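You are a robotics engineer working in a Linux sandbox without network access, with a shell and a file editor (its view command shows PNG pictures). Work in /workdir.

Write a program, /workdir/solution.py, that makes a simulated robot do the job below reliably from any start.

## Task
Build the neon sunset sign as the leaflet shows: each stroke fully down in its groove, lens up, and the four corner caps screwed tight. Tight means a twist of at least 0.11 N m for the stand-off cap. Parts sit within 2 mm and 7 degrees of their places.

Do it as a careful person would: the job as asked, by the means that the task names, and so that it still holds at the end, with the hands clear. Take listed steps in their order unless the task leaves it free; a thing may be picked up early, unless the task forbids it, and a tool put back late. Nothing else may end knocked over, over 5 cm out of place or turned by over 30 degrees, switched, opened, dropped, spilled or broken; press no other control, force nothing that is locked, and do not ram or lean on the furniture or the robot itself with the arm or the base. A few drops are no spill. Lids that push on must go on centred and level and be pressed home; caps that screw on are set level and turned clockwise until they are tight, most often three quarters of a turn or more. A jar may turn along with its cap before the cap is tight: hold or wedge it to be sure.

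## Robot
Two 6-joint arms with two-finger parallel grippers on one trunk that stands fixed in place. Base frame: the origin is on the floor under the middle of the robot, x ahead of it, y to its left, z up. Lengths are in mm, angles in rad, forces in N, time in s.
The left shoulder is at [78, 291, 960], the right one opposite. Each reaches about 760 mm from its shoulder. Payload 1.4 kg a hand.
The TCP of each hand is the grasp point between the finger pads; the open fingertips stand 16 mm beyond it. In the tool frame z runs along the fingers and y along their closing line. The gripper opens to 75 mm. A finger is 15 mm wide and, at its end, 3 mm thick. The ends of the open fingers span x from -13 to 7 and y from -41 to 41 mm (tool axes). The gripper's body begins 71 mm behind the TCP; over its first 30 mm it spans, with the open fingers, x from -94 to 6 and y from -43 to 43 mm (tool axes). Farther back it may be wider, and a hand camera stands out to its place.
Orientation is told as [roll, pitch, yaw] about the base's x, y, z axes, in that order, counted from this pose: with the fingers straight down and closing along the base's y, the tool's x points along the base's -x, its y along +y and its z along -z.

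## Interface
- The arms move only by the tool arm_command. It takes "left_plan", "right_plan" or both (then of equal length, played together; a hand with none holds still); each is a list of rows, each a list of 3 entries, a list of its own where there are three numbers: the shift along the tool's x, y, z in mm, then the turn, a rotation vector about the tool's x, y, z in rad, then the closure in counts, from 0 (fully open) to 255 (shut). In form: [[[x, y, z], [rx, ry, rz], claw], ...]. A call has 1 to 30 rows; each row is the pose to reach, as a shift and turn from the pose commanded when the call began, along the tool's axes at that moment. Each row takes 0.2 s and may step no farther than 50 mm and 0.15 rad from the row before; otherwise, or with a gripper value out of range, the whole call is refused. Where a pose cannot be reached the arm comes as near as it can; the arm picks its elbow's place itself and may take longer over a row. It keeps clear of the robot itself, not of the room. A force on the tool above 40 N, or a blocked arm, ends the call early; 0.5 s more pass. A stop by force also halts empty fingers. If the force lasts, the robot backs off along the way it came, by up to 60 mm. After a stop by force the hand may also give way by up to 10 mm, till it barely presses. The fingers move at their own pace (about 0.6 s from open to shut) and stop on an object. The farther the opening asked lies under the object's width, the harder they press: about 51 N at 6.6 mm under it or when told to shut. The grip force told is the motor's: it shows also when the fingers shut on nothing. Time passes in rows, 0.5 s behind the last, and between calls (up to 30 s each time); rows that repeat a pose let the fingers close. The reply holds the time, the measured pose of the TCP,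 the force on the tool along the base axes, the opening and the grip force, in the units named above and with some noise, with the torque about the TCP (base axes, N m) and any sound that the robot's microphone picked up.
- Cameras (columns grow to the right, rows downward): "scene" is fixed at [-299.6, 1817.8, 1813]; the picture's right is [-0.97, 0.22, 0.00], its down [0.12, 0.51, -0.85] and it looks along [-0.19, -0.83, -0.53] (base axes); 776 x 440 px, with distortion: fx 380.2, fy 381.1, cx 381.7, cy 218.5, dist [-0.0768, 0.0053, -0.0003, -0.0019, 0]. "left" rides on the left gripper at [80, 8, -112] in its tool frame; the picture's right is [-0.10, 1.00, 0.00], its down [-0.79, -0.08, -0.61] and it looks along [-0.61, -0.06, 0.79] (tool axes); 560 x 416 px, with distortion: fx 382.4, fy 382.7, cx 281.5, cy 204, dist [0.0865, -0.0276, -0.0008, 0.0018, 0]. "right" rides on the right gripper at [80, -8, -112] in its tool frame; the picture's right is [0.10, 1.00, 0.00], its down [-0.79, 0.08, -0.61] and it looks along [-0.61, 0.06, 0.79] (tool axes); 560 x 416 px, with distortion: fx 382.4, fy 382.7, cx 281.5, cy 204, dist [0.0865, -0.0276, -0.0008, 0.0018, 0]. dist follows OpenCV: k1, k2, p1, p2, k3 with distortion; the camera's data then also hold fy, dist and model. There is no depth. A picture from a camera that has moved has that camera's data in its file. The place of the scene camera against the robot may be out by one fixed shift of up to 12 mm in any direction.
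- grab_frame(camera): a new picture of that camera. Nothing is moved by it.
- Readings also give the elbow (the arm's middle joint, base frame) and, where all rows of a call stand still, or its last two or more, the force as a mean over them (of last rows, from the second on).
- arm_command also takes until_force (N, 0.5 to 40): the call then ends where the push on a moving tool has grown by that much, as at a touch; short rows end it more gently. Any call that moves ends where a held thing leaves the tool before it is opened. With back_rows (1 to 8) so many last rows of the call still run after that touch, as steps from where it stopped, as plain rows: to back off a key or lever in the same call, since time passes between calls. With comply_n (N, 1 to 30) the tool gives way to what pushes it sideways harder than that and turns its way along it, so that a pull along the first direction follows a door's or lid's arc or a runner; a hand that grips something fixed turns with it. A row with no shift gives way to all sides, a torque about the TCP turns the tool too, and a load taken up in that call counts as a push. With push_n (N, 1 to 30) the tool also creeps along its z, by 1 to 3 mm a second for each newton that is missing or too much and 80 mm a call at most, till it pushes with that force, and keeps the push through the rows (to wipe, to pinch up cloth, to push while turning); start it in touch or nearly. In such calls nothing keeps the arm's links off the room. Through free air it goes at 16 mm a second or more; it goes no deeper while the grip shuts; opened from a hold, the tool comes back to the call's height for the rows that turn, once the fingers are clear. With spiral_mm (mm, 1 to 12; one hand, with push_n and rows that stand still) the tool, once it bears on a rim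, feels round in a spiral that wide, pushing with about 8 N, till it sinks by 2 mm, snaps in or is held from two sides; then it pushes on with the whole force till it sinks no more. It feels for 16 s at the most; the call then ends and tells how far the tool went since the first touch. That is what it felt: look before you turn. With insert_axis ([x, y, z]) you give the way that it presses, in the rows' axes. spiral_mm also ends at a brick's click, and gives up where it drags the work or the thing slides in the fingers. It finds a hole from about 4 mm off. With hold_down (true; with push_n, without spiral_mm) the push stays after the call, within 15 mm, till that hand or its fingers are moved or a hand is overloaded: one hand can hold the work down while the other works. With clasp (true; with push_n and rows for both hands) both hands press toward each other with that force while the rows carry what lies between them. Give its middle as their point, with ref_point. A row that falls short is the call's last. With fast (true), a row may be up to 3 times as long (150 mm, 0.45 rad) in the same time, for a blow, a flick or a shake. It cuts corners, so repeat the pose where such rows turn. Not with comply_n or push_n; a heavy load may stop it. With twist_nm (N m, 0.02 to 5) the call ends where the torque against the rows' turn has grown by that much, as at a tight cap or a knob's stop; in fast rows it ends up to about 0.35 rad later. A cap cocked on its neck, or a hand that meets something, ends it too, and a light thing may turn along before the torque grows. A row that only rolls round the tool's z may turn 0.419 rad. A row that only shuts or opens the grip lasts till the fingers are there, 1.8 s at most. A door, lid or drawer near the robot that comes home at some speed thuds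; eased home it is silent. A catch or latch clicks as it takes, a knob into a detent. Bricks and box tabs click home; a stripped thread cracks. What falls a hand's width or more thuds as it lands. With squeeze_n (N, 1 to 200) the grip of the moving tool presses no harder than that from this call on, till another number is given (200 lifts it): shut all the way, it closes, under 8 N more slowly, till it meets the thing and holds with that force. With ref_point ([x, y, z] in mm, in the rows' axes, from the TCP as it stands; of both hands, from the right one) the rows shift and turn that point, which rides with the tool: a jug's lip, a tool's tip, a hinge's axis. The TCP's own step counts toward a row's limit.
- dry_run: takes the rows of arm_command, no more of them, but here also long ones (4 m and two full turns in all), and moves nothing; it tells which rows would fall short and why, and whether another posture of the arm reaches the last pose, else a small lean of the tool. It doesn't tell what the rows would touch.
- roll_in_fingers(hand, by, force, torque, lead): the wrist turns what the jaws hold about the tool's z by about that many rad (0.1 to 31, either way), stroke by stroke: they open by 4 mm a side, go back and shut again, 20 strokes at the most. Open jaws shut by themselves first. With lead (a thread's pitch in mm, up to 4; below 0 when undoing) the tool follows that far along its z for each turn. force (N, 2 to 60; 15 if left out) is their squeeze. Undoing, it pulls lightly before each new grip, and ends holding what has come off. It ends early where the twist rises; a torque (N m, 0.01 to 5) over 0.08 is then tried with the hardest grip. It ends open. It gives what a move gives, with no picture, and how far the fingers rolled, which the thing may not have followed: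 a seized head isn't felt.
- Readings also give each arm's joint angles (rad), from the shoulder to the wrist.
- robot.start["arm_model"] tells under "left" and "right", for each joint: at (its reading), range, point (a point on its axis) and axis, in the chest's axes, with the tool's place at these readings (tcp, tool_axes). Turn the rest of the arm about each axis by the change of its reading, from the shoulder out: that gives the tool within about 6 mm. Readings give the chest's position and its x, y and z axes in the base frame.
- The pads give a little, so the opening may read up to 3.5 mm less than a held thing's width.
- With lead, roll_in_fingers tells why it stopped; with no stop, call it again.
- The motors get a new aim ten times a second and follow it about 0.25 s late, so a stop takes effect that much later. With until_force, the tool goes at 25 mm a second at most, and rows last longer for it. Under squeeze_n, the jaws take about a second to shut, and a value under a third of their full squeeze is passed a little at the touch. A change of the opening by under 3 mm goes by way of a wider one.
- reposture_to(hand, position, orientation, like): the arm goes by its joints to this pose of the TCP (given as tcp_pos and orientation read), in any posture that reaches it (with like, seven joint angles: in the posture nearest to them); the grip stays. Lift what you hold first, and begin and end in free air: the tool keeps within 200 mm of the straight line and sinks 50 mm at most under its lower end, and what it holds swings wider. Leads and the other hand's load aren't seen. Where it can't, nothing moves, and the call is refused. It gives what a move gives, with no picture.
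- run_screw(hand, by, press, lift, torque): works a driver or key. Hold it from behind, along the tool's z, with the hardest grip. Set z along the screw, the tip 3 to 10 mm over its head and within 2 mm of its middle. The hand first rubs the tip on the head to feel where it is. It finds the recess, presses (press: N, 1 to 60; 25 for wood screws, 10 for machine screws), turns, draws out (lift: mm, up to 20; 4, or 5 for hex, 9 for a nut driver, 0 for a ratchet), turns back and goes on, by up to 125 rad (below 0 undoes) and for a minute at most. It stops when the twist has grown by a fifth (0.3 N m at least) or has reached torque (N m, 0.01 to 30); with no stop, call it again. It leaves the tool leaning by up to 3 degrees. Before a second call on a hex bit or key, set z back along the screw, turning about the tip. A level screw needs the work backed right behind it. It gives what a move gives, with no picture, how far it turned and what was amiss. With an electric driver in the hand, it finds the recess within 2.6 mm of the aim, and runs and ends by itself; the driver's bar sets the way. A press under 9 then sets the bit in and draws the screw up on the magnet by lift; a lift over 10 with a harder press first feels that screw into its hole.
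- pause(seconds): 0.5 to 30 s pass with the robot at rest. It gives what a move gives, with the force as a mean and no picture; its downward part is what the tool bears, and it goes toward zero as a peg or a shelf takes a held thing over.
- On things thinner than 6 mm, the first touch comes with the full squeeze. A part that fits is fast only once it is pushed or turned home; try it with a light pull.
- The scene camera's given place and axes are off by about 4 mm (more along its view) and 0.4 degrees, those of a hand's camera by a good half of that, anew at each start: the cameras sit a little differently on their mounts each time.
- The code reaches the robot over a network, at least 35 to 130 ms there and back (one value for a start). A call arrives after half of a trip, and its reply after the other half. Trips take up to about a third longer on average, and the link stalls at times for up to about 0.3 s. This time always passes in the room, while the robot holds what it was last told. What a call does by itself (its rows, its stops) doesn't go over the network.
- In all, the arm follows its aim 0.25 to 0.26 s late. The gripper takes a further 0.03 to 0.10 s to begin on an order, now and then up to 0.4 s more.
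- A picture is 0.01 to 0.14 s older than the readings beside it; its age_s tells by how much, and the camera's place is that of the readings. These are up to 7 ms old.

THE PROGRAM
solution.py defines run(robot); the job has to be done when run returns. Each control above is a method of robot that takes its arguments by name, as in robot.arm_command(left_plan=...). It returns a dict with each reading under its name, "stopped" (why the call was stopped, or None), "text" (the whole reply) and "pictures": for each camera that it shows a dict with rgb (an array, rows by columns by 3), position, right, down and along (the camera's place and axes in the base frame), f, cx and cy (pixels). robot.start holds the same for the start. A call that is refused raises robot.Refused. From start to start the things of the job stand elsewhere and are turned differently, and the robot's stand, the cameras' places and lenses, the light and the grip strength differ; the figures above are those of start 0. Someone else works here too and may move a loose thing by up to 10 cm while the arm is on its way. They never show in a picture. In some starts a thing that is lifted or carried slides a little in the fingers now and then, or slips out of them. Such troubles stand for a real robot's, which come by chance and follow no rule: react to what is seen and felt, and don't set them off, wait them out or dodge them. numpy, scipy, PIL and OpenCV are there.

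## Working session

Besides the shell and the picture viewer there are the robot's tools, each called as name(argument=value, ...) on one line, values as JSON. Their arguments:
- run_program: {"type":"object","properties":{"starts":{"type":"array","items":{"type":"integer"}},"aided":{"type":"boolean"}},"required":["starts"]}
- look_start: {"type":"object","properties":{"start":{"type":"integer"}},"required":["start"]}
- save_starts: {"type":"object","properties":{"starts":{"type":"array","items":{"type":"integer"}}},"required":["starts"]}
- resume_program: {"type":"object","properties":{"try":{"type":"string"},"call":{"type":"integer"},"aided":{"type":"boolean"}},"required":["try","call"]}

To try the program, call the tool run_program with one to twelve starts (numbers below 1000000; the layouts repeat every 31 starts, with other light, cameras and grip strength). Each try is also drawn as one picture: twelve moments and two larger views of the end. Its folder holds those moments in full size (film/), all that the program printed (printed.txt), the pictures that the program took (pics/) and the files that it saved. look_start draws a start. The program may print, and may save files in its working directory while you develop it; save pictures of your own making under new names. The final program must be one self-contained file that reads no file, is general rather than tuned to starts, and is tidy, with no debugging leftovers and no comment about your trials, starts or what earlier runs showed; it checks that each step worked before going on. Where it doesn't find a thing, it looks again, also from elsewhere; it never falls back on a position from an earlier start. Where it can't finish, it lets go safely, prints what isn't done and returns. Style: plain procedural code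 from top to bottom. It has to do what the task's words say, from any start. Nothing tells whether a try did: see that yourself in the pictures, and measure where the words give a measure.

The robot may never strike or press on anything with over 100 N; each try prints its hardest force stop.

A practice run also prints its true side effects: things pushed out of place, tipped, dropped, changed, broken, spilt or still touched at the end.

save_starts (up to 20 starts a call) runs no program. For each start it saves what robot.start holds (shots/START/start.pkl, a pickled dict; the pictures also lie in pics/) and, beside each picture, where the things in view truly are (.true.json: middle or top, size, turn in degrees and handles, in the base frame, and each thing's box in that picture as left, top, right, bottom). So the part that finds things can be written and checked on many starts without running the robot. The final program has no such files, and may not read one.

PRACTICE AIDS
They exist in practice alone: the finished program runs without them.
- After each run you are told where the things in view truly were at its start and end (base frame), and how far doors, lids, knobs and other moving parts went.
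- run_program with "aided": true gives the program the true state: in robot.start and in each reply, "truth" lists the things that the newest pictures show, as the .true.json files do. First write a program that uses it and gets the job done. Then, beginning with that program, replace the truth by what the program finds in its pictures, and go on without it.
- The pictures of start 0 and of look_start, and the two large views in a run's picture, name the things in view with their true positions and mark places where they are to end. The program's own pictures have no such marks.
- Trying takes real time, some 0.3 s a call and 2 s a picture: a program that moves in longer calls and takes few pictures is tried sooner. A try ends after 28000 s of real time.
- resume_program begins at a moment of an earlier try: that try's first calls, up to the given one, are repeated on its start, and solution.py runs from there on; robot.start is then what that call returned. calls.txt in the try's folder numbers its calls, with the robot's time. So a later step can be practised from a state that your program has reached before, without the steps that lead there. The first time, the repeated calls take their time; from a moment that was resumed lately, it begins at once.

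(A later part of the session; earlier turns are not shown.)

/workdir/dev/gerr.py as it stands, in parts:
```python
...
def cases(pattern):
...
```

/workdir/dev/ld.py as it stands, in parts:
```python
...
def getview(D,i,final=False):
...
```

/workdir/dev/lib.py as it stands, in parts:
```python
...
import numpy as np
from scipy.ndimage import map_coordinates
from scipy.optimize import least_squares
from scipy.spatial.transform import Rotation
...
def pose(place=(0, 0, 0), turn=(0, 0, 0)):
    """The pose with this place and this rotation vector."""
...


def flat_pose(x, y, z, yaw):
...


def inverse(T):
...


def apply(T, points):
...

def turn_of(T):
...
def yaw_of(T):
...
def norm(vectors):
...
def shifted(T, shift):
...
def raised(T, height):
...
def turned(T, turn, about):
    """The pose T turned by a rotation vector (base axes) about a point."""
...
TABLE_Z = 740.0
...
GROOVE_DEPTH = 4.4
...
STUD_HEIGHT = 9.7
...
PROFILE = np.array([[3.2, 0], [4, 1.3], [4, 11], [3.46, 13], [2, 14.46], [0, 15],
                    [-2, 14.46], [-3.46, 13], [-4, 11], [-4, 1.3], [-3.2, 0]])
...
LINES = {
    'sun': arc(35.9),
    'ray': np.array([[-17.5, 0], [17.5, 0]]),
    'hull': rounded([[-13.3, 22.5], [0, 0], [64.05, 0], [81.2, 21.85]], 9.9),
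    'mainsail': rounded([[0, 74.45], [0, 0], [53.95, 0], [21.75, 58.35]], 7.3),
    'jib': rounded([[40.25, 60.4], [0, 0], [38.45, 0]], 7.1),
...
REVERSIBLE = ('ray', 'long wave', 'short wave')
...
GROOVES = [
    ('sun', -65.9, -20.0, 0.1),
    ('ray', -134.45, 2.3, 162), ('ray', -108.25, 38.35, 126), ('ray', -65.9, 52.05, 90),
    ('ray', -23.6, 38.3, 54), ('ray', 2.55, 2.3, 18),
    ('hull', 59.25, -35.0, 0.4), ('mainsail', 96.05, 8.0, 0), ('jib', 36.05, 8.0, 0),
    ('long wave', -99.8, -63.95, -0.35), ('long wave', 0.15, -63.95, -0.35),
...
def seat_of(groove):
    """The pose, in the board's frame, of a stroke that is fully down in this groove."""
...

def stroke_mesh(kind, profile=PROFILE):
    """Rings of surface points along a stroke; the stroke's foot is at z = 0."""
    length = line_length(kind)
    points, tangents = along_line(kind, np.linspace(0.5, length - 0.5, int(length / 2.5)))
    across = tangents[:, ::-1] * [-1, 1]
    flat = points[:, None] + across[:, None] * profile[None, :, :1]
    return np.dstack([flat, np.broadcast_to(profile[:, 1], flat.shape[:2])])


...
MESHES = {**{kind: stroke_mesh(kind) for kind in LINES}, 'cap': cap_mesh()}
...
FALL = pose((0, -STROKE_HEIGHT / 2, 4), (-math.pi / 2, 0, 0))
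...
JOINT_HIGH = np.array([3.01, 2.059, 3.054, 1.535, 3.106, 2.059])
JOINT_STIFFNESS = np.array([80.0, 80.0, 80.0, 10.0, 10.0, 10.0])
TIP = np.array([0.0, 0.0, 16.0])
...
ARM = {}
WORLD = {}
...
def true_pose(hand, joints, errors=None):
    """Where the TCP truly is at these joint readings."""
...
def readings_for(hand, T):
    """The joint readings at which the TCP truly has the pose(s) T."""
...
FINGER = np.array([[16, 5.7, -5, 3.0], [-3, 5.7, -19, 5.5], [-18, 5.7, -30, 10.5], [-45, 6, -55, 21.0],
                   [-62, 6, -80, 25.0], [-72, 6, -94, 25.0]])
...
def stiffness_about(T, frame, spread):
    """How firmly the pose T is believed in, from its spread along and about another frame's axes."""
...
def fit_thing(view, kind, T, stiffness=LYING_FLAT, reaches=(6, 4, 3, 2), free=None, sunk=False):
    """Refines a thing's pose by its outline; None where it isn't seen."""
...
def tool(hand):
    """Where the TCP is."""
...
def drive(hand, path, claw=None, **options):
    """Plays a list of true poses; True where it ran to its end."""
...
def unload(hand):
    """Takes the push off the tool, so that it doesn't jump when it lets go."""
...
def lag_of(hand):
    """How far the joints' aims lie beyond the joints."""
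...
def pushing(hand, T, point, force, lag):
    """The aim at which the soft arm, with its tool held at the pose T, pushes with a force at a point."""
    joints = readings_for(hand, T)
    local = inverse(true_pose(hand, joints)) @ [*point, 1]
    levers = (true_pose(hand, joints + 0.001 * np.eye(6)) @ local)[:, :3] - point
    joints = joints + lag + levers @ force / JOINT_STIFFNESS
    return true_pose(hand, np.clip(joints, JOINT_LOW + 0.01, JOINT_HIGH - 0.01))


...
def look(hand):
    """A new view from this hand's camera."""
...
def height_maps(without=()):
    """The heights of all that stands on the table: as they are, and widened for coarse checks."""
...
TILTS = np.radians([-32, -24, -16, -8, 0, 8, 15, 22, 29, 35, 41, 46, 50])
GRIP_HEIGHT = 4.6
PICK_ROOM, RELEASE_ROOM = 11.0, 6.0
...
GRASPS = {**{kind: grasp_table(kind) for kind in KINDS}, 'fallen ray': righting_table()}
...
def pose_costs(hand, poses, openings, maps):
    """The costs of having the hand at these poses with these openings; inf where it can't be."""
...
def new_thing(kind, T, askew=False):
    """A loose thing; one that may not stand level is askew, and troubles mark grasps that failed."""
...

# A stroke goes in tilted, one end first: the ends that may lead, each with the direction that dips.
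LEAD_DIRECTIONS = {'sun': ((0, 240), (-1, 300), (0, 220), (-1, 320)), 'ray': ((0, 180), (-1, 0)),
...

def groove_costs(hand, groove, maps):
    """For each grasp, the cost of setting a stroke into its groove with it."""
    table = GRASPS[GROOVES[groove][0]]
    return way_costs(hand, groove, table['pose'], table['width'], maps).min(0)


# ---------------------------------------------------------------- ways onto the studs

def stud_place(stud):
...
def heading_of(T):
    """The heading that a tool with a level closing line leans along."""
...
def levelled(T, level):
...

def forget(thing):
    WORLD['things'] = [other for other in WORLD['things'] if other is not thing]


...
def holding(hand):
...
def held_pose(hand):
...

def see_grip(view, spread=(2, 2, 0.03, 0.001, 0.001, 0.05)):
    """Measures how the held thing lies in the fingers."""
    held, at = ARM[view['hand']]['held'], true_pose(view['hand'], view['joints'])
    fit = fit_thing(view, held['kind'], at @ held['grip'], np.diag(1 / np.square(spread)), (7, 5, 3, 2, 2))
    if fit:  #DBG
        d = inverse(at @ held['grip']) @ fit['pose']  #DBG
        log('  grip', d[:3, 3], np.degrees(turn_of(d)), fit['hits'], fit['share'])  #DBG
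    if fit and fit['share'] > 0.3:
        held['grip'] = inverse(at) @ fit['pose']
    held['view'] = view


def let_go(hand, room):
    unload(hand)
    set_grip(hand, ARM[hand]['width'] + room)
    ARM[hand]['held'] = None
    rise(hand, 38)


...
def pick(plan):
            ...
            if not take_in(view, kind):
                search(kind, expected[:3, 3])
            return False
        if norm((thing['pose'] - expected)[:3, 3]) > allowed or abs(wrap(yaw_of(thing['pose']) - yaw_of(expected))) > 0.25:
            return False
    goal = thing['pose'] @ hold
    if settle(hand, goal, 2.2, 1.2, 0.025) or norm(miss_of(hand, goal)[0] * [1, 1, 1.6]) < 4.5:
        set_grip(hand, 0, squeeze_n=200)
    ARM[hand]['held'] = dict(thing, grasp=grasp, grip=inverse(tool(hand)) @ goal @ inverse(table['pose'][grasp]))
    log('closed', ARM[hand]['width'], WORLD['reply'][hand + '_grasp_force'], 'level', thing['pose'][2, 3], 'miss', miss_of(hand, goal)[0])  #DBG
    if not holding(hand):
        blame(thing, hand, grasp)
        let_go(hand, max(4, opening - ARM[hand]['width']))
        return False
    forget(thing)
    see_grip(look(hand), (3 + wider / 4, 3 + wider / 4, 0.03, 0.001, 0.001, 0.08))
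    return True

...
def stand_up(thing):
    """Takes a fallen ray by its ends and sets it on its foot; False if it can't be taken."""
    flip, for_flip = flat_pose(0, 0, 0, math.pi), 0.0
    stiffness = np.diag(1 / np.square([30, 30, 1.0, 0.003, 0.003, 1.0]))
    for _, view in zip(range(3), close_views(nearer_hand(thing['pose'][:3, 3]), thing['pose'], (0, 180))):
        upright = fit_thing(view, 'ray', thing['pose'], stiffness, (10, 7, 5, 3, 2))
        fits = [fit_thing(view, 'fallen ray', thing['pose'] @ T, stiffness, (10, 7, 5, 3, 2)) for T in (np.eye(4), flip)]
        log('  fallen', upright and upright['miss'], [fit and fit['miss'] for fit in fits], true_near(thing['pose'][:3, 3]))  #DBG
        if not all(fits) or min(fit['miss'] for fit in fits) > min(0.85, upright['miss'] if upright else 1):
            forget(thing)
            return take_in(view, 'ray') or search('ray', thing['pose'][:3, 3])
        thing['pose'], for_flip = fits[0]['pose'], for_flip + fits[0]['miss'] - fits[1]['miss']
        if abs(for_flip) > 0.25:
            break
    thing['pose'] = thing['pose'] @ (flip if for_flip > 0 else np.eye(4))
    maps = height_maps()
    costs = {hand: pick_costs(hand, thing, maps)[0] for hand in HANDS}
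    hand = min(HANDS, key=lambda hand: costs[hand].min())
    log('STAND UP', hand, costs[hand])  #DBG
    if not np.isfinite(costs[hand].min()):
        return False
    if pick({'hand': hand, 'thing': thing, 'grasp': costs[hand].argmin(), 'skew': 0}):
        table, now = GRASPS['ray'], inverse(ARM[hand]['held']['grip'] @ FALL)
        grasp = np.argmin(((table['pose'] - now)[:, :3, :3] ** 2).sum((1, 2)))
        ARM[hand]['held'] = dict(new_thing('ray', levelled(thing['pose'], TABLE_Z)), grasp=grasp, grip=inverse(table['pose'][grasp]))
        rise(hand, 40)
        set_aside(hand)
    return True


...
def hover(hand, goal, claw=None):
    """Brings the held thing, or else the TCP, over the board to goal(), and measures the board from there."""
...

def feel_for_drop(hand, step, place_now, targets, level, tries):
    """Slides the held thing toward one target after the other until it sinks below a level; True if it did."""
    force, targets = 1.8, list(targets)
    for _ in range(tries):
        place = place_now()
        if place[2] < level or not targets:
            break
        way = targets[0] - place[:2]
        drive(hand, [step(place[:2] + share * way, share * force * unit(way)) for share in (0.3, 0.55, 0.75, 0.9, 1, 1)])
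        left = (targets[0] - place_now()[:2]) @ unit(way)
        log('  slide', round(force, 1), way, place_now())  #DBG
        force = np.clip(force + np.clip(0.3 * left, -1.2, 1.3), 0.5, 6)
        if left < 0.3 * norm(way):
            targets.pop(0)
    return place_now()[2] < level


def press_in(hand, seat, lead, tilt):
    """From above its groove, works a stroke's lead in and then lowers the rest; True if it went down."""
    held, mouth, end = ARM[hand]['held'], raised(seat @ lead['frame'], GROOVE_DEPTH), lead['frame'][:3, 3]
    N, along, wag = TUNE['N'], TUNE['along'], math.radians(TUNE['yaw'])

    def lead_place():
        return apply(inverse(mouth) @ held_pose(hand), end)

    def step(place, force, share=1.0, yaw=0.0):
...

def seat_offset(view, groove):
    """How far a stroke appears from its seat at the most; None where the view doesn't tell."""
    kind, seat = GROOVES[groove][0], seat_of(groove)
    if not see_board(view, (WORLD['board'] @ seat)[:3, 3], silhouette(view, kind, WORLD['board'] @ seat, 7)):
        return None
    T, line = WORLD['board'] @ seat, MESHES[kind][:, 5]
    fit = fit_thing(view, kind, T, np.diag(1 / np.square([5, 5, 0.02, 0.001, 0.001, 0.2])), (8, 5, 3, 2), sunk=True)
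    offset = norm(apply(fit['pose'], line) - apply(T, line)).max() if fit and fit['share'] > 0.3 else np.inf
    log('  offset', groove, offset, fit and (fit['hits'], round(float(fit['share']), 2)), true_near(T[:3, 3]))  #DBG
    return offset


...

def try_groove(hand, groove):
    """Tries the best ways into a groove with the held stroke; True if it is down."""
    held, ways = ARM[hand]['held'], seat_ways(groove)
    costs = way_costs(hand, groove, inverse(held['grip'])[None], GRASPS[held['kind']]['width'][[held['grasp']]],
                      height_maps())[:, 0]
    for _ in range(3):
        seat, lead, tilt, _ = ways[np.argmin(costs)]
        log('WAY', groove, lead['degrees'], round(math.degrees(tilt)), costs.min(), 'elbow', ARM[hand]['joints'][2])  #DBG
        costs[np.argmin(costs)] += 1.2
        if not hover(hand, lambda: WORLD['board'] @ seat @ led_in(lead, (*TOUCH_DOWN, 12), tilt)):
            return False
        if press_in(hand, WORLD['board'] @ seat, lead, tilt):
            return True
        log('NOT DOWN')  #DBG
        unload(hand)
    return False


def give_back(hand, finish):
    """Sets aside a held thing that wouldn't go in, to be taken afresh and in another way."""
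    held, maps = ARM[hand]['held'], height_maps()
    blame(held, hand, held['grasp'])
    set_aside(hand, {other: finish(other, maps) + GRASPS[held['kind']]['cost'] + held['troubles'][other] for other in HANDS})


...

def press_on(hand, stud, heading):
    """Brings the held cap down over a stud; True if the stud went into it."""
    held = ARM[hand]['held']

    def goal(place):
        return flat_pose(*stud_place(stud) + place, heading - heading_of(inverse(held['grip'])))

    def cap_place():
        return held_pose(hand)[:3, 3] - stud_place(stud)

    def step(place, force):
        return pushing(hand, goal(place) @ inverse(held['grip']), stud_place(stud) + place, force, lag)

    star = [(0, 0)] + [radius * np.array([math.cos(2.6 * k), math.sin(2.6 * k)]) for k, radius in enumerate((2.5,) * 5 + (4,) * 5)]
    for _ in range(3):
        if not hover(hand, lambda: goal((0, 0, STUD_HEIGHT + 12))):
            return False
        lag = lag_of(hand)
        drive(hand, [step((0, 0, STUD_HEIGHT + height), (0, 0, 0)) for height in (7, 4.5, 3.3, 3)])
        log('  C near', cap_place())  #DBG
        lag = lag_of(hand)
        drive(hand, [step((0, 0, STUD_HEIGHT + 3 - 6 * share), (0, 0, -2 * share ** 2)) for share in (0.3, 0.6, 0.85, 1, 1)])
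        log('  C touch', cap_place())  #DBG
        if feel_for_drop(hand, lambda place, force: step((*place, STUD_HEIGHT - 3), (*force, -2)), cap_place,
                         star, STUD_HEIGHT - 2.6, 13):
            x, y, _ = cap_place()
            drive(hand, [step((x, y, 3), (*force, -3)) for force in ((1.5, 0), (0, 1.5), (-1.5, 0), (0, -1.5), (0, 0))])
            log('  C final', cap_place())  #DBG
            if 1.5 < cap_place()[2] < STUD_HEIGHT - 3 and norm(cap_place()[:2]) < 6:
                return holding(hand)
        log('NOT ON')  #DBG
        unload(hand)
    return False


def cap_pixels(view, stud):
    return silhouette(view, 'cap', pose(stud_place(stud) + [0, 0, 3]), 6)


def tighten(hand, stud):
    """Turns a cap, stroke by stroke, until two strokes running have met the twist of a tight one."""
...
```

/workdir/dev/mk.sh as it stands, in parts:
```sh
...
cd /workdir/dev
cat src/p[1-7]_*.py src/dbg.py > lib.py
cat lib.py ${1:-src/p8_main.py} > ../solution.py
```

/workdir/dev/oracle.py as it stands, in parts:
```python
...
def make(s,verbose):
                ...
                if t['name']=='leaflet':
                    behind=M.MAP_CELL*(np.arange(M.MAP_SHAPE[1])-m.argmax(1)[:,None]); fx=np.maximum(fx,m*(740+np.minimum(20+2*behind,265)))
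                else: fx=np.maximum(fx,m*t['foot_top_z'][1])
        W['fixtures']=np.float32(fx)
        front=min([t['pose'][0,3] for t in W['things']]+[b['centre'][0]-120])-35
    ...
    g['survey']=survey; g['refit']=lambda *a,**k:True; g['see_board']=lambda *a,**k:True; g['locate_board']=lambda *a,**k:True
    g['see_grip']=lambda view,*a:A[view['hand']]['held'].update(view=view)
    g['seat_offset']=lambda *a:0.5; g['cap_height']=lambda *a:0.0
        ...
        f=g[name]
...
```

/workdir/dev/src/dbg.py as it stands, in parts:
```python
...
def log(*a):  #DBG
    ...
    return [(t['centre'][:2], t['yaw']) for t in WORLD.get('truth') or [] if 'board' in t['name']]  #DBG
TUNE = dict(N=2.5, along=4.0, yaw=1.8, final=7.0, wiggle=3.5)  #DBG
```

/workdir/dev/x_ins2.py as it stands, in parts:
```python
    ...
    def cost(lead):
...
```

```bash
cd /workdir/dev; cp -r src src_v3; python3 - <<'EOF'
import re
def sub(p,old,new,count=1):
    s=open(p).read(); assert old in s,(p,old); open(p,'w').write(s.replace(old,new,count))
def between(p,a,b,new):
    s=open(p).read(); i=s.index(a); j=s.index(b,i) if b else len(s); open(p,'w').write(s[:i]+new+s[j:])
sub('src/p1_geom.py','def stroke_mesh(kind, profile=PROFILE):','def stroke_mesh(kind, profile=PROFILE, spacing=2.5):')
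sub('src/p1_geom.py','int(length / 2.5)))','int(length / spacing)))')
sub('src/p1_geom.py','from scipy.ndimage import map_coordinates\n','')
sub('src/p4_motion.py',"""    joints = joints + lag + levers @ force / JOINT_STIFFNESS
""","""    joints = joints + lag + levers @ force / JOINT_STIFFNESS
    joints[2] = max(joints[2], STRAIGHTEST_ELBOW)
""")
sub('src/p1_geom.py','JOINT_STIFFNESS =','STRAIGHTEST_ELBOW = 0.41\nJOINT_STIFFNESS =')
sub('src/p5_plan.py','GRIP_HEIGHT = 4.6','GRIP_HEIGHT = 5.2')
between('src/p5_plan.py','# A stroke goes in tilted','def groove_costs','''# A stroke goes in with one corner of an end first: its pitch and roll for that, and their cost.
LEAD_TILTS = [(math.radians(9), math.radians(14), 0.0), (math.radians(6), math.radians(7), 1.5)]
FOOT_HALF_WIDTH = PROFILE[0, 0]


def leads_of(kind):
    """The ends that can go in first, as frames with x out of the stroke, each with the side that dips."""
    line, leads = MESHES[kind][:, 5, :2], []
    for end, before in ((0, 1), (-1, -2)):
        frame = flat_pose(*line[end], 0, math.atan2(*(line[end] - line[before])[::-1]))
        rest = apply(inverse(frame), MESHES[kind][:, 5] * [1, 1, 0])
        leads += [{'frame': frame, 'side': side} for side in (1, -1)
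                  if (-rest @ [0.16, 0.25 * side, 0] >= 0.11 * norm(rest) - 0.01).all()]
    return leads


LEADS = {kind: leads_of(kind) for kind in LINES}


def led_in(way, place, share=1.0, yaw=0.0):
    """A stroke's pose on its way into a groove, with its lead at a place counted from the groove's mouth."""
    turn = share * np.array([-way['side'] * way['roll'], way['pitch'], 0])
    lift = GROOVE_DEPTH + FOOT_HALF_WIDTH * abs(turn[0])
    return (WORLD['board'] @ way['seat'] @ way['frame'] @ pose(np.add(place, (0, 0, lift)), (0, 0, yaw))
            @ pose(turn=turn) @ inverse(way['frame']))


def ways_into(groove):
    kind, seat = GROOVES[groove][0], seat_of(groove)
    seats = [seat, seat @ pose(turn=(0, 0, math.pi))] if kind in REVERSIBLE else [seat]
    return [dict(lead, seat=seat, pitch=pitch, roll=roll, cost=cost)
            for seat in seats for lead in LEADS[kind] for pitch, roll, cost in LEAD_TILTS]


def pressing_costs(hand, poses, openings, maps):
    """As pose_costs; an arm that is nearly straight can't press with any feeling."""
    return pose_costs(hand, poses, openings, maps) + 12 * np.maximum(1.0 - readings_for(hand, poses)[..., 2], 0)


def way_costs(hand, groove, grasps, maps):
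    """The costs of each way into a groove (rows) with each of these grasps (columns)."""
    table, costs = GRASPS[GROOVES[groove][0]], []
    holds, widths = table['pose'][grasps], table['width'][grasps]
    for way in ways_into(groove):
        level = pressing_costs(hand, led_in(way, (0, 0, -2), 0) @ holds, widths + RELEASE_ROOM, maps)
        tilted = pressing_costs(hand, led_in(way, (-3, 0, 0)) @ holds, widths + 4, maps)
        lever = norm((holds @ [*TIP, 1])[:, :2] - way['frame'][:2, 3])
        costs.append(way['cost'] + np.maximum(level, tilted) + lever / 40)
    return np.array(costs)


''')
between('src/p5_plan.py','def groove_costs','# ---------------------------------------------------------------- ways onto','''def groove_costs(hand, groove, maps):
    """For each grasp, the cost of setting a stroke into its groove with it."""
    return way_costs(hand, groove, slice(None), maps).min(0)


''')
between('src/p7_b_handle.py','def see_grip','def let_go','''WALLS = {kind: stroke_mesh(kind, np.array([(side, z) for side in (4, -4) for z in (4, 6, 8, 10, 11)]), 0.5).reshape(-1, 3)
         for kind in LINES}


def squared_up(kind, grip, width):
    """A thing's pose in the tool's frame once the closing pads have turned and centred it."""
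    if kind not in WALLS:
        return shifted(grip, (0, -grip[1, 3], 0))
    for _ in range(2):
        x, y, z = apply(grip, WALLS[kind]).T
        touched = (z < TIP[2]) & (x < FINGER[0, 1]) & (x > np.interp(-z, -FINGER[:, 0], FINGER[:, 2])) & (np.abs(y) < width / 2 + 8)
        if touched.sum() > 3:
            points = np.c_[x, y, z][touched]
            turns = [turned(np.eye(4), angle * grip[:3, 2], points.mean(0)) for angle in np.radians(np.arange(-12, 12.1, 0.25))]
            turn = min(turns, key=lambda turn: np.ptp(apply(turn, points)[:, 1]))
            across = apply(turn, points)[:, 1]
            grip = shifted(turn @ grip, (0, -(across.max() + across.min()) / 2, 0))
    return grip


def see_grip(view):
    """Measures how the held thing lies in the fingers; it can slide there only along the pads."""
    held, at = ARM[view['hand']]['held'], true_pose(view['hand'], view['joints'])
    T, pads = at @ held['taken'], at @ pose(TIP)
    firm, slid = (fit_thing(view, held['kind'], T, stiffness_about(T, pads, spread), reaches) for spread, reaches in (
        ((0.12, 0.2, 0.03, 0.001, 0.001, 0.002), (5, 3, 2, 2)), ((3, 0.2, 1, 0.001, 0.04, 0.004), (12, 9, 6, 4, 3, 2, 2))))
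    log('  grip', *[fit and ((inverse(at) @ fit['pose'] - held['taken'])[:3, 3].round(1).tolist(), round(fit['share'], 2), round(fit['miss'], 2)) for fit in (firm, slid)])  #DBG
    if slid and slid['share'] > 0.55 and slid['miss'] < (firm['miss'] if firm else 1.5) - 0.25:
        held['grip'] = held['taken'] = inverse(at) @ slid['pose']
        log('SLID')  #DBG
    elif firm and firm['share'] > 0.4:
        held['grip'] = inverse(at) @ firm['pose']


''')
sub('src/p7_b_handle.py',"""    ARM[hand]['held'] = dict(thing, grasp=grasp, grip=inverse(tool(hand)) @ goal @ inverse(table['pose'][grasp]))
""","""    grip = squared_up(kind, inverse(tool(hand)) @ goal @ inverse(table['pose'][grasp]), table['width'][grasp])
    ARM[hand]['held'] = dict(thing, grasp=grasp, grip=grip, taken=grip)
""")
sub('src/p7_b_handle.py',"""    forget(thing)
    see_grip(look(hand), (3 + wider / 4, 3 + wider / 4, 0.03, 0.001, 0.001, 0.08))
""","""    forget(thing)
    see_grip(look(hand))
""")
sub('src/p7_b_handle.py',"""        ARM[hand]['held'] = dict(new_thing('ray', levelled(thing['pose'], TABLE_Z)), grasp=grasp, grip=inverse(table['pose'][grasp]))
""","""        grip = ARM[hand]['held']['grip'] @ FALL
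        ARM[hand]['held'] = dict(new_thing('ray', levelled(thing['pose'], TABLE_Z)), grasp=grasp, grip=grip, taken=grip)
""")
between('src/p7_d_stroke.py','def feel_for_drop','def seat_offset','''def press_in(hand, way):
    """From above its groove, taps a stroke's lead in and then lowers the rest; True if it went down."""
    held, side = ARM[hand]['held'], way['side']
    mouth, end = raised(WORLD['board'] @ way['seat'] @ way['frame'], GROOVE_DEPTH), way['frame'][:3, 3]
    N, push, along, wag = TUNE['N'], TUNE['push'], TUNE['along'], math.radians(TUNE['yaw'])

    def lead_place():
        T = inverse(mouth) @ held_pose(hand) @ way['frame']
        return T[:3, 3] - [0, 0, FOOT_HALF_WIDTH * abs(T[2, 1])]

    def step(place, force=(0, 0, 0), share=1.0, yaw=0.0):
        T = led_in(way, place, share, yaw)
        at = T @ inverse(held['grip'])
        return pushing(hand, at, apply(T, end) if share else apply(at, TIP), mouth[:3, :3] @ force, lag)

    def note(tag):  #DBG
        log('  I', tag, lead_place(), np.degrees(turn_of(inverse(mouth) @ held_pose(hand) @ way['frame'])))  #DBG

    rim = 0.0
    for x, y in TAPS:
        y = side * (y - 6 * way['roll'])
        lag = lag_of(hand) if lead_place()[2] > rim + 2 else lag
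        drive(hand, [step((x, y, rim + height)) for height in (5, 4, 3.3, 3)])
        note('near')  #DBG
        lag = lag_of(hand)
        drive(hand, [step((x, y, rim + 3 - 6 * share), (0, 0, -N * share ** 2)) for share in (0.3, 0.6, 0.85, 1)]
              + [step((x, y + side * max(share, 0), rim - 4), (0, side * share * push, -N))
                 for share in ((0, 0.5, 1, 1, 0.3) if way['roll'] else (0.6, 0, -0.6, 0, 0))])
        note('tap')  #DBG
        if lead_place()[2] < rim - 2.6:
            break
        rim = max(rim, lead_place()[2] - 0.5)
        drive(hand, [step((x, y, height)) for height in (rim, rim + 3)])
    else:
        return False
    (x, y, floor), sunk = lead_place(), rim - 1.9
    drive(hand, [step((x + share * (0.5 - x), y / 2, floor), (share * along, across * side, -TUNE['light']))
                 for share, across in ((0.3, 0.5), (0.7, 1), (1, 0), (1, -1), (1, 0), (1, 1), (1, 0))])
    note('along')  #DBG
    shares = (0.88, 0.76, 0.65, 0.55, 0.46, 0.38, 0.31, 0.25, 0.2, 0.15, 0.11, 0.07, 0.04, 0.02, 0.01, 0.01)
    drive(hand, [step((0.5, 0, floor), (along, 1.2 * math.cos(turn), -1.5 - 2 * (1 - share)), share, wag * math.sin(turn))
                 for share, turn in zip(shares, np.arange(1, 17) * math.pi / 2)])
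    note('level')  #DBG
    for wider in (1, 2):
        turns = np.arange(12) * math.pi / 3
        sizes = np.minimum(1, np.minimum(turns + 0.6, turns[-1] - turns) / 2)
        drive(hand, [step((0, 0, floor), (3 * size * math.cos(turn), 3 * size * math.sin(turn), -2.5 - 0.35 * turn), 0,
                          wider * size * wag * math.sin(1.5 * turn)) for size, turn in zip(sizes, turns)])
        note('final')  #DBG
        if lead_place()[2] < floor + 1.3:
            break
    return lead_place()[2] < sunk and holding(hand)


''')
sub('src/p7_d_stroke.py','def press_in','''# Where the lead comes down, along the groove from its end and across it.
TAPS = [(-3, 0), (-3.5, -2.3), (-3.5, 2.3), (-5.5, 0)]


def press_in''')
between('src/p7_d_stroke.py','def try_groove','def give_back','''def try_groove(hand, groove):
    """Tries the best ways into a groove with the held stroke; True if it is down."""
    ways, costs = ways_into(groove), way_costs(hand, groove, [ARM[hand]['held']['grasp']], height_maps())[:, 0]
    for _ in range(2):
        way = ways[np.argmin(costs)]
        log('WAY', groove, round(math.degrees(yaw_of(way['frame']))), way['side'], round(math.degrees(way['pitch'])), round(math.degrees(way['roll'])), costs.min(), TUNE)  #DBG
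        costs[np.argmin(costs)] += 1.2
        if not hover(hand, lambda: led_in(way, (-3, 0, 12))):
            return False
        log('  joints', ARM[hand]['joints'])  #DBG
        if press_in(hand, way):
            return True
        log('NOT DOWN')  #DBG
        unload(hand)
    return False


''')
between('src/p7_e_cap.py','def press_on','def cap_pixels','''def press_on(hand, stud, heading):
    """Taps the held cap down over a stud; True if the stud went into it."""
    held = ARM[hand]['held']

    def goal(place):
        return flat_pose(*stud_place(stud) + place, heading - heading_of(inverse(held['grip'])))

    def cap_place():
        return held_pose(hand)[:3, 3] - stud_place(stud)

    def step(place, force=(0, 0, 0)):
        return pushing(hand, goal(place) @ inverse(held['grip']), stud_place(stud) + place, force, lag)

    run = np.linspace(-4.5, 4.5, 19)
    spots = np.dstack(np.meshgrid(run, run)).reshape(-1, 2)
    for _ in range(2):
        if not hover(hand, lambda: goal((0, 0, STUD_HEIGHT + 12))):
            return False
        lag, odds = lag_of(hand), np.exp(-0.5 * (norm(spots) / 1.5) ** 2)
        for _ in range(9):
            x, y = spots[np.argmax(cv2.blur(odds.reshape(19, 19), (3, 3)))]
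            drive(hand, [step((x, y, STUD_HEIGHT + height)) for height in (5, 4, 3.3, 3)])
            log('  C near', x, y, cap_place())  #DBG
            lag = lag_of(hand)
            drive(hand, [step((x, y, STUD_HEIGHT + 3 - 6 * share), (0, 0, -1.5 * share ** 2)) for share in (0.3, 0.6, 0.85, 1)]
                  + [step((x, y, STUD_HEIGHT - 3), (TUNE['stir'] * size * math.cos(turn), TUNE['stir'] * size * math.sin(turn), -1.5))
                     for size, turn in zip((0.6, 1, 1, 1, 1, 1, 1, 0.5, 0), np.arange(9) * math.pi / 3)])
            log('  C tap', cap_place())  #DBG
            if cap_place()[2] < STUD_HEIGHT - 2.6:
                x, y, _ = cap_place()
                drive(hand, [step((x, y, 3), (*force, -3)) for force in ((1.5, 0), (0, 1.5), (-1.5, 0), (0, -1.5), (0, 0))])
                log('  C final', cap_place())  #DBG
                if 1.5 < cap_place()[2] < STUD_HEIGHT - 3 and norm(cap_place()[:2]) < 6:
                    return holding(hand)
                break
            odds *= 1 - 0.85 * np.exp(-0.5 * (norm(spots - cap_place()[:2]) / 1.1) ** 2)
            drive(hand, [step((x, y, STUD_HEIGHT + height)) for height in (0, 3)])
        log('NOT ON')  #DBG
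        unload(hand)
    return False


''')
sub('src/dbg.py','TUNE = dict(N=2.5, along=4.0, yaw=1.8, final=7.0, wiggle=3.5)','TUNE = dict(N=2.5, push=2.5, along=2.8, light=1.0, yaw=1.5, stir=2.0)')
sub('oracle.py',"g['see_grip']=lambda view,*a:A[view['hand']]['held'].update(view=view)","g['see_grip']=lambda view,*a:None")
EOF
./mk.sh; python3 undef.py ../solution.py | grep -v "unused local"; python3 -c "
from lib import *
print({k:[(round(math.degrees(yaw_of(l['frame']))),l['side']) for l in v] for k,v in LEADS.items()})"; python3 oracle.py 2 8 11 -v | grep -v "closed\|GROOVE\|PULL\|SEARCH\|NOT ON\|STUD" | cut -c1-90 | paste - - | cut -c1-180 | head -90
```

```text
unused globals ['SUNK_PROFILE', '_', 'camera_mount', 'grasp_table', 'leads_of', 'off_seat', 'run', 'stroke_creases', 'time']
{'sun': [(-92, -1), (-88, 1)], 'ray': [(180, 1), (180, -1), (0, 1), (0, -1)], 'hull': [(121, 1), (52, -1)], 'mainsail': [(90, 1)], 'jib': [(56, 1), (0, -1)], 'long wave': [(160, 1), (-20, 1)], 'short wave': [(160, 1), (-20, 1)], 'gull': [(143, 1), (37, -1)]}
[0] N 15	[0] PLAN sun ('left', 2.2, [314.0, 185.0, 740.0], 'tilt', 8, 'skew', 0, '')
[10] WAY 0 -92 -1 9 14 1.1 {'N': 2.5, 'push': 2.5, 'along': 2.8, 'light': 1.0, 'yaw': 1.5,	[32] PLAN ray ('left', 0.9, [435.0, 376.0, 740.0], 'tilt', 0, 'skew', 0, '')
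[39] WAY 1 180 1 9 14 0.7 {'N': 2.5, 'push': 2.5, 'along': 2.8, 'light': 1.0, 'yaw': 1.5, 	[63] PLAN ray ('right', 2.0, [539.0, -296.0, 740.0], 'tilt', 35, 'skew', 0, '')
[74] WAY 2 0 1 9 14 0.6 {'N': 2.5, 'push': 2.5, 'along': 2.8, 'light': 1.0, 'yaw': 1.5, 's	[97] PLAN ray ('left', 2.1, [232.0, 35.0, 740.0], 'tilt', 35, 'skew', 0, '')
[112] WAY 3 0 1 9 14 0.5 {'N': 2.5, 'push': 2.5, 'along': 2.8, 'light': 1.0, 'yaw': 1.5, '	[137] PLAN ray ('right', 4.1, [353.0, -337.0, 740.0], 'tilt', 22, 'skew', 0, '')
[148] WAY 4 180 -1 9 14 2.2 {'N': 2.5, 'push': 2.5, 'along': 2.8, 'light': 1.0, 'yaw': 1.5	[170] PLAN ray ('right', 2.3, [686.0, -319.0, 740.0], 'tilt', 35, 'skew', 0, '')
[178] WAY 5 0 -1 9 14 0.6 {'N': 2.5, 'push': 2.5, 'along': 2.8, 'light': 1.0, 'yaw': 1.5, 	[202] PLAN hull ('right', 2.7, [558.0, -360.0, 740.0], 'tilt', 22, 'skew', 0, '')
[209] WAY 6 52 -1 9 14 0.6 {'N': 2.5, 'push': 2.5, 'along': 2.8, 'light': 1.0, 'yaw': 1.5,	[232] PLAN mainsail ('left', 3.3, [581.0, 398.0, 740.0], 'tilt', 46, 'skew', 0, '')
[244] WAY 7 90 1 9 14 1.3 {'N': 2.5, 'push': 2.5, 'along': 2.8, 'light': 1.0, 'yaw': 1.5, 	[266] PLAN jib ('right', 2.5, [276.0, -67.0, 740.0], 'tilt', -16, 'skew', 0, '')
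[279] WAY 8 0 -1 9 14 1.1 {'N': 2.5, 'push': 2.5, 'along': 2.8, 'light': 1.0, 'yaw': 1.5, 	[302] PLAN long wave ('left', 1.6, [335.0, 424.0, 740.0], 'tilt', 0, 'skew', 0, '')
[313] WAY 9 160 1 9 14 1.2 {'N': 2.5, 'push': 2.5, 'along': 2.8, 'light': 1.0, 'yaw': 1.5,	[336] PLAN long wave ('right', 1.5, [446.0, -320.0, 740.0], 'tilt', 8, 'skew', 0, '')
[347] WAY 10 -20 1 9 14 1.3 {'N': 2.5, 'push': 2.5, 'along': 2.8, 'light': 1.0, 'yaw': 1.5	[371] PLAN long wave ('left', 1.9, [606.0, 289.0, 740.0], 'tilt', 22, 'skew', 0, '')
[383] WAY 11 -20 1 9 14 1.3 {'N': 2.5, 'push': 2.5, 'along': 2.8, 'light': 1.0, 'yaw': 1.5	[407] PLAN short wave ('right', 1.3, [361.0, -408.0, 740.0], 'tilt', 8, 'skew', 0, '')
[419] WAY 12 160 1 9 14 1.0 {'N': 2.5, 'push': 2.5, 'along': 2.8, 'light': 1.0, 'yaw': 1.5	[444] FAILED 13
[444] PLAN gull ('left', 1.6, [577.0, 216.0, 740.0], 'tilt', 29, 'skew', 0, '')	[456] WAY 14 37 -1 9 14 0.6 {'N': 2.5, 'push': 2.5, 'along': 2.8, 'light': 1.0, 'yaw': 1.5
[478] PLAN gull ('right', 3.2, [308.0, -278.0, 740.0], 'tilt', 0, 'skew', 0, [436.0, -272.	[496] DOWN gull [-0.9, -0.4, -5.6]
[499] PLAN gull ('right', 2.4, [435.0, -272.0, 740.0], 'tilt', 41, 'skew', 0, '')	[508] WAY 15 143 1 9 14 0.5 {'N': 2.5, 'push': 2.5, 'along': 2.8, 'light': 1.0, 'yaw': 1.5
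[530] ARRANGE [480.0, -7.0] -92.0 [435.0, 8.0] -92.0	[639] FAILED cap 2
[639] FAILED cap 3	[639] FAILED cap 0
[639] FAILED cap 1	2 N 15 picks 16 down 1 away 0 pull 10 rake 0 ['FAILED 13', 'FAILED cap 2', 'FAILED cap 3',
[0] N 15	[0] PLAN sun ('left', 2.9, [465.0, 201.0, 740.0], 'tilt', 35, 'skew', 0, '')
[10] WAY 0 -92 -1 9 14 0.5 {'N': 2.5, 'push': 2.5, 'along': 2.8, 'light': 1.0, 'yaw': 1.5,	[32] PLAN ray ('right', 1.5, [457.0, -548.0, 740.0], 'tilt', 29, 'skew', 0, '')
[44] WAY 1 180 1 9 14 0.7 {'N': 2.5, 'push': 2.5, 'along': 2.8, 'light': 1.0, 'yaw': 1.5, 	[68] PLAN ray ('right', 1.5, [555.0, -537.0, 740.0], 'tilt', 29, 'skew', 0, '')
[76] WAY 2 0 1 9 14 0.7 {'N': 2.5, 'push': 2.5, 'along': 2.8, 'light': 1.0, 'yaw': 1.5, 's	[99] PLAN ray ('right', 1.6, [398.0, -366.0, 740.0], 'tilt', 29, 'skew', 0, '')
[107] WAY 3 180 1 9 14 0.7 {'N': 2.5, 'push': 2.5, 'along': 2.8, 'light': 1.0, 'yaw': 1.5,	[131] PLAN ray ('right', 1.6, [407.0, 48.0, 740.0], 'tilt', 29, 'skew', 0, '')
[140] WAY 4 180 1 9 14 0.7 {'N': 2.5, 'push': 2.5, 'along': 2.8, 'light': 1.0, 'yaw': 1.5,	[163] PLAN ray ('left', 2.9, [685.0, 144.0, 740.0], 'tilt', 41, 'skew', 0, [364.0, -32.0]
[182] DOWN ray [-2.7, 4.0, -7.6]	[185] PLAN ray ('right', 1.0, [361.0, -28.0, 740.0], 'tilt', 8, 'skew', 0, '')
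[198] WAY 5 180 1 9 14 0.8 {'N': 2.5, 'push': 2.5, 'along': 2.8, 'light': 1.0, 'yaw': 1.5,	[220] PLAN hull ('right', 6.2, [735.0, -501.0, 740.0], 'tilt', 50, 'skew', 0, [388.0, 64.
[235] DOWN hull [-3.1, -4.5, -9.4]	[238] PLAN hull ('right', 1.8, [385.0, 60.0, 740.0], 'tilt', 15, 'skew', 0, '')
[246] WAY 6 121 1 9 14 1.4 {'N': 2.5, 'push': 2.5, 'along': 2.8, 'light': 1.0, 'yaw': 1.5,	[269] PLAN mainsail ('left', 3.8, [638.0, 80.0, 740.0], 'tilt', 35, 'skew', 0, [412.0, 88
[287] DOWN mainsail [-3.2, 0.9, -6.5]	[290] PLAN mainsail ('right', 2.2, [409.0, 89.0, 740.0], 'tilt', 29, 'skew', 0, '')
[303] WAY 7 90 1 9 14 1.2 {'N': 2.5, 'push': 2.5, 'along': 2.8, 'light': 1.0, 'yaw': 1.5, 	[324] PLAN jib ('right', 2.3, [644.0, -489.0, 740.0], 'tilt', 35, 'skew', 0, '')
[331] WAY 8 0 -1 9 14 1.1 {'N': 2.5, 'push': 2.5, 'along': 2.8, 'light': 1.0, 'yaw': 1.5, 	[352] PLAN long wave ('right', 1.5, [356.0, -503.0, 740.0], 'tilt', 8, 'skew', 0, '')
[361] WAY 9 -20 1 9 14 1.3 {'N': 2.5, 'push': 2.5, 'along': 2.8, 'light': 1.0, 'yaw': 1.5,	[388] PLAN long wave ('left', 4.2, [449.0, 281.0, 740.0], 'tilt', 35, 'skew', 0, '')
[399] WAY 10 -20 1 9 14 2.6 {'N': 2.5, 'push': 2.5, 'along': 2.8, 'light': 1.0, 'yaw': 1.5	[423] PLAN long wave ('left', 3.1, [682.0, 292.0, 740.0], 'tilt', 35, 'skew', 0, [364.0, 
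[438] DOWN long wave [-3.6, 4.1, -7.4]	[441] PLAN long wave ('right', 1.4, [360.0, -4.0, 740.0], 'tilt', 8, 'skew', 0, '')
[454] WAY 11 -20 1 9 14 1.2 {'N': 2.5, 'push': 2.5, 'along': 2.8, 'light': 1.0, 'yaw': 1.5	[480] PLAN short wave ('right', 1.2, [510.0, -407.0, 740.0], 'tilt', 8, 'skew', 0, '')
[487] WAY 12 -20 1 9 14 0.9 {'N': 2.5, 'push': 2.5, 'along': 2.8, 'light': 1.0, 'yaw': 1.5	[511] PLAN short wave ('left', 1.7, [355.0, 250.0, 740.0], 'tilt', 0, 'skew', 0, [364.0, 
[527] DOWN short wave [-1.2, 0.4, -5.8]	[530] PLAN short wave ('right', 1.2, [363.0, 40.0, 740.0], 'tilt', 8, 'skew', 0, '')
[543] WAY 13 -20 1 9 14 0.9 {'N': 2.5, 'push': 2.5, 'along': 2.8, 'light': 1.0, 'yaw': 1.5	[569] PLAN gull ('right', 3.4, [343.0, -578.0, 740.0], 'tilt', 8, 'skew', 0, [364.0, 64.0
[584] DOWN gull [-1.5, -2.1, -6.8]	[587] PLAN gull ('right', 2.8, [363.0, 62.0, 740.0], 'tilt', 46, 'skew', 0, '')
[596] WAY 14 143 1 9 14 0.5 {'N': 2.5, 'push': 2.5, 'along': 2.8, 'light': 1.0, 'yaw': 1.5	[618] FAILED 15
[618] ARRANGE [530.0, -160.0] -90.0 [455.0, -40.0] -90.0	[732] FAILED cap 2
[732] FAILED cap 3	[732] FAILED cap 0
[732] FAILED cap 1	8 N 15 picks 21 down 6 away 0 pull 10 rake 0 ['FAILED 15', 'FAILED cap 2', 'FAILED cap 3',
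[0] N 15	[0] PLAN sun ('left', 4.8, [524.0, 511.0, 740.0], 'tilt', 50, 'skew', 0, '')
[10] WAY 0 -88 1 9 14 1.9 {'N': 2.5, 'push': 2.5, 'along': 2.8, 'light': 1.0, 'yaw': 1.5, 	[39] PLAN ray ('right', 2.0, [367.0, -38.0, 740.0], 'tilt', 35, 'skew', 0, '')
[47] WAY 1 180 -1 9 14 0.8 {'N': 2.5, 'push': 2.5, 'along': 2.8, 'light': 1.0, 'yaw': 1.5,	[73] PLAN ray ('right', 1.5, [375.0, -281.0, 740.0], 'tilt', 22, 'skew', 0, '')
[80] WAY 2 180 1 9 14 0.7 {'N': 2.5, 'push': 2.5, 'along': 2.8, 'light': 1.0, 'yaw': 1.5, 	[102] PLAN ray ('right', 1.9, [413.0, 164.0, 740.0], 'tilt', 35, 'skew', 0, '')
[110] WAY 3 0 1 9 14 0.6 {'N': 2.5, 'push': 2.5, 'along': 2.8, 'light': 1.0, 'yaw': 1.5, '	[133] PLAN ray ('left', 2.3, [359.0, 365.0, 740.0], 'tilt', 35, 'skew', 0, '')
[145] WAY 4 0 1 9 14 0.7 {'N': 2.5, 'push': 2.5, 'along': 2.8, 'light': 1.0, 'yaw': 1.5, '	[168] PLAN ray ('right', 5.1, [693.0, -331.0, 740.0], 'tilt', 41, 'skew', 0, [412.0, 112.
[187] DOWN ray [-4.0, -5.2, -10.0]	[190] PLAN ray ('left', 3.2, [408.0, 107.0, 740.0], 'tilt', 50, 'skew', 0, '')
[204] WAY 5 180 -1 9 14 1.0 {'N': 2.5, 'push': 2.5, 'along': 2.8, 'light': 1.0, 'yaw': 1.5	[226] PLAN hull ('right', 3.7, [521.0, -291.0, 740.0], 'tilt', 8, 'skew', 0, [412.0, -32.
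[244] DOWN hull [-2.1, -1.3, -6.4]	[247] PLAN hull ('left', 3.2, [410.0, -33.0, 740.0], 'tilt', 35, 'skew', 0, '')
[260] WAY 6 52 -1 9 14 0.7 {'N': 2.5, 'push': 2.5, 'along': 2.8, 'light': 1.0, 'yaw': 1.5,	[281] PLAN mainsail ('left', 3.1, [625.0, 364.0, 740.0], 'tilt', -16, 'skew', 0, [484.0, 
[296] DOWN mainsail [-2.4, 1.2, -6.9]	[299] PLAN mainsail ('left', 1.8, [482.0, 305.0, 740.0], 'tilt', 22, 'skew', 0, '')
[306] WAY 7 90 1 9 14 1.1 {'N': 2.5, 'push': 2.5, 'along': 2.8, 'light': 1.0, 'yaw': 1.5, 	[327] PLAN jib ('left', 3.3, [377.0, -208.0, 740.0], 'tilt', 46, 'skew', 0, '')
[336] WAY 8 0 -1 9 14 1.0 {'N': 2.5, 'push': 2.5, 'along': 2.8, 'light': 1.0, 'yaw': 1.5, 	[358] PLAN long wave None
[358] ARRANGE [601.0, 8.0] 87.0 [481.0, 8.0] 95.0	[358] AWAY gull [371.0, -133.0] [460.0, -368.0]
[375] DOWN gull [-2.3, 0.2, -5.9]	[494] PLAN long wave ('right', 3.7, [628.0, -230.0, 740.0], 'tilt', 41, 'skew', 0, '')
[502] WAY 9 -20 1 9 14 0.5 {'N': 2.5, 'push': 2.5, 'along': 2.8, 'light': 1.0, 'yaw': 1.5,	[524] PLAN long wave ('left', 2.2, [432.0, 421.0, 740.0], 'tilt', 29, 'skew', 0, '')
[534] WAY 10 -20 1 9 14 1.3 {'N': 2.5, 'push': 2.5, 'along': 2.8, 'light': 1.0, 'yaw': 1.5	[558] PLAN long wave ('left', 1.8, [357.0, 519.0, 740.0], 'tilt', 15, 'skew', 0, '')
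[567] WAY 11 -20 1 9 14 1.5 {'N': 2.5, 'push': 2.5, 'along': 2.8, 'light': 1.0, 'yaw': 1.5	[590] PLAN short wave ('left', 5.5, [567.0, 416.0, 740.0], 'tilt', 41, 'skew', 0, '')
[599] WAY 12 -20 1 6 7 3.8 {'N': 2.5, 'push': 2.5, 'along': 2.8, 'light': 1.0, 'yaw': 1.5,	[621] PLAN short wave ('right', 3.0, [472.0, -211.0, 740.0], 'tilt', 15, 'skew', 0, [364.
[640] DOWN short wave [-2.3, -0.3, -4.7]	[643] PLAN short wave ('left', 2.4, [362.0, -248.0, 740.0], 'tilt', 35, 'skew', 0, '')
[655] WAY 13 160 1 9 14 1.0 {'N': 2.5, 'push': 2.5, 'along': 2.8, 'light': 1.0, 'yaw': 1.5	[678] PLAN gull ('right', 1.0, [458.0, -368.0, 740.0], 'tilt', 8, 'skew', 0, '')
[690] WAY 14 37 -1 9 14 0.6 {'N': 2.5, 'push': 2.5, 'along': 2.8, 'light': 1.0, 'yaw': 1.5	[712] FAILED 15
[712] ARRANGE [461.2, -14.3] 90.3 [461.2, -14.3] 90.3	[712] FAILED cap 0
[712] FAILED cap 1	[712] FAILED cap 2
[712] FAILED cap 3	11 N 15 picks 20 down 5 away 1 pull 10 rake 0 ['FAILED 15', 'FAILED cap 0', 'FAILED cap 1'
```

```bash
cd /workdir/dev; cat > t.py <<'EOF'
from gerr import *
import random
L=[]; lib.log=lambda *a:L.append(a)
random.seed(1); res={}
for name,D,i,first in cases('01[67]_*'):
    if i>first+1: continue
    v0=getview(D,first); h=v0['hand']; g0=ARM[h]['held']['grip'].copy(); kind=ARM[h]['held']['kind']
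    v=getview(D,i); held=ARM[h]['held']; g=squared_up(kind,g0,8)
    for tag,P in (('none',np.eye(4)),('z3',None),('pitch8',0)):
        if tag=='z3': gg=g@pose((0,0,3))
        elif tag=='pitch8': gg=turned(g,(0,random.choice((-1,1))*math.radians(8),0),TIP)
        else: gg=g
        held['taken']=held['grip']=gg; L.clear(); see_grip(v)
        e=norm(apply(held['grip'],MESHES[kind][:,0])-apply(g,MESHES[kind][:,0])).max()
        res.setdefault((kind,tag),[]).append((any(a[0]=='SLID' for a in L),e,norm(apply(gg,MESHES[kind][:,0])-apply(g,MESHES[kind][:,0])).max()))
for k in LINES: print(k,len(res[k,'none']),*[(t,'slid %.2f err %.1f max %.1f (was %.1f)'%(np.mean(res[k,t],0)[0],np.median(res[k,t],0)[1],np.max(res[k,t],0)[1],np.mean(res[k,t],0)[2])) for t in ('none','z3','pitch8')])
EOF
python3 t.py
```

```text
sun 20 ('none', 'slid 0.55 err 1.2 max 4.5 (was 0.0)') ('z3', 'slid 0.75 err 3.0 max 6.6 (was 3.0)') ('pitch8', 'slid 0.80 err 2.4 max 5.9 (was 5.6)')
ray 64 ('none', 'slid 0.33 err 0.2 max 1.4 (was 0.0)') ('z3', 'slid 0.89 err 2.8 max 3.9 (was 3.0)') ('pitch8', 'slid 0.66 err 2.9 max 4.4 (was 2.6)')
hull 30 ('none', 'slid 0.33 err 0.5 max 3.0 (was 0.0)') ('z3', 'slid 0.77 err 3.0 max 7.0 (was 3.0)') ('pitch8', 'slid 0.90 err 1.7 max 7.5 (was 6.8)')
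mainsail 26 ('none', 'slid 0.23 err 0.2 max 3.3 (was 0.0)') ('z3', 'slid 0.31 err 3.0 max 4.3 (was 3.0)') ('pitch8', 'slid 0.23 err 6.1 max 8.5 (was 6.2)')
jib 14 ('none', 'slid 0.29 err 0.1 max 2.5 (was 0.0)') ('z3', 'slid 1.00 err 2.7 max 3.6 (was 3.0)') ('pitch8', 'slid 1.00 err 1.3 max 3.4 (was 5.4)')
long wave 46 ('none', 'slid 0.28 err 0.2 max 3.9 (was 0.0)') ('z3', 'slid 0.70 err 3.0 max 5.6 (was 3.0)') ('pitch8', 'slid 0.48 err 5.5 max 9.3 (was 5.9)')
short wave 26 ('none', 'slid 0.31 err 0.2 max 2.3 (was 0.0)') ('z3', 'slid 0.85 err 3.0 max 4.6 (was 3.0)') ('pitch8', 'slid 0.85 err 2.7 max 4.4 (was 4.0)')
gull 46 ('none', 'slid 0.33 err 0.1 max 2.9 (was 0.0)') ('z3', 'slid 0.43 err 3.0 max 4.7 (was 3.0)') ('pitch8', 'slid 0.28 err 2.6 max 3.6 (was 2.8)')
```

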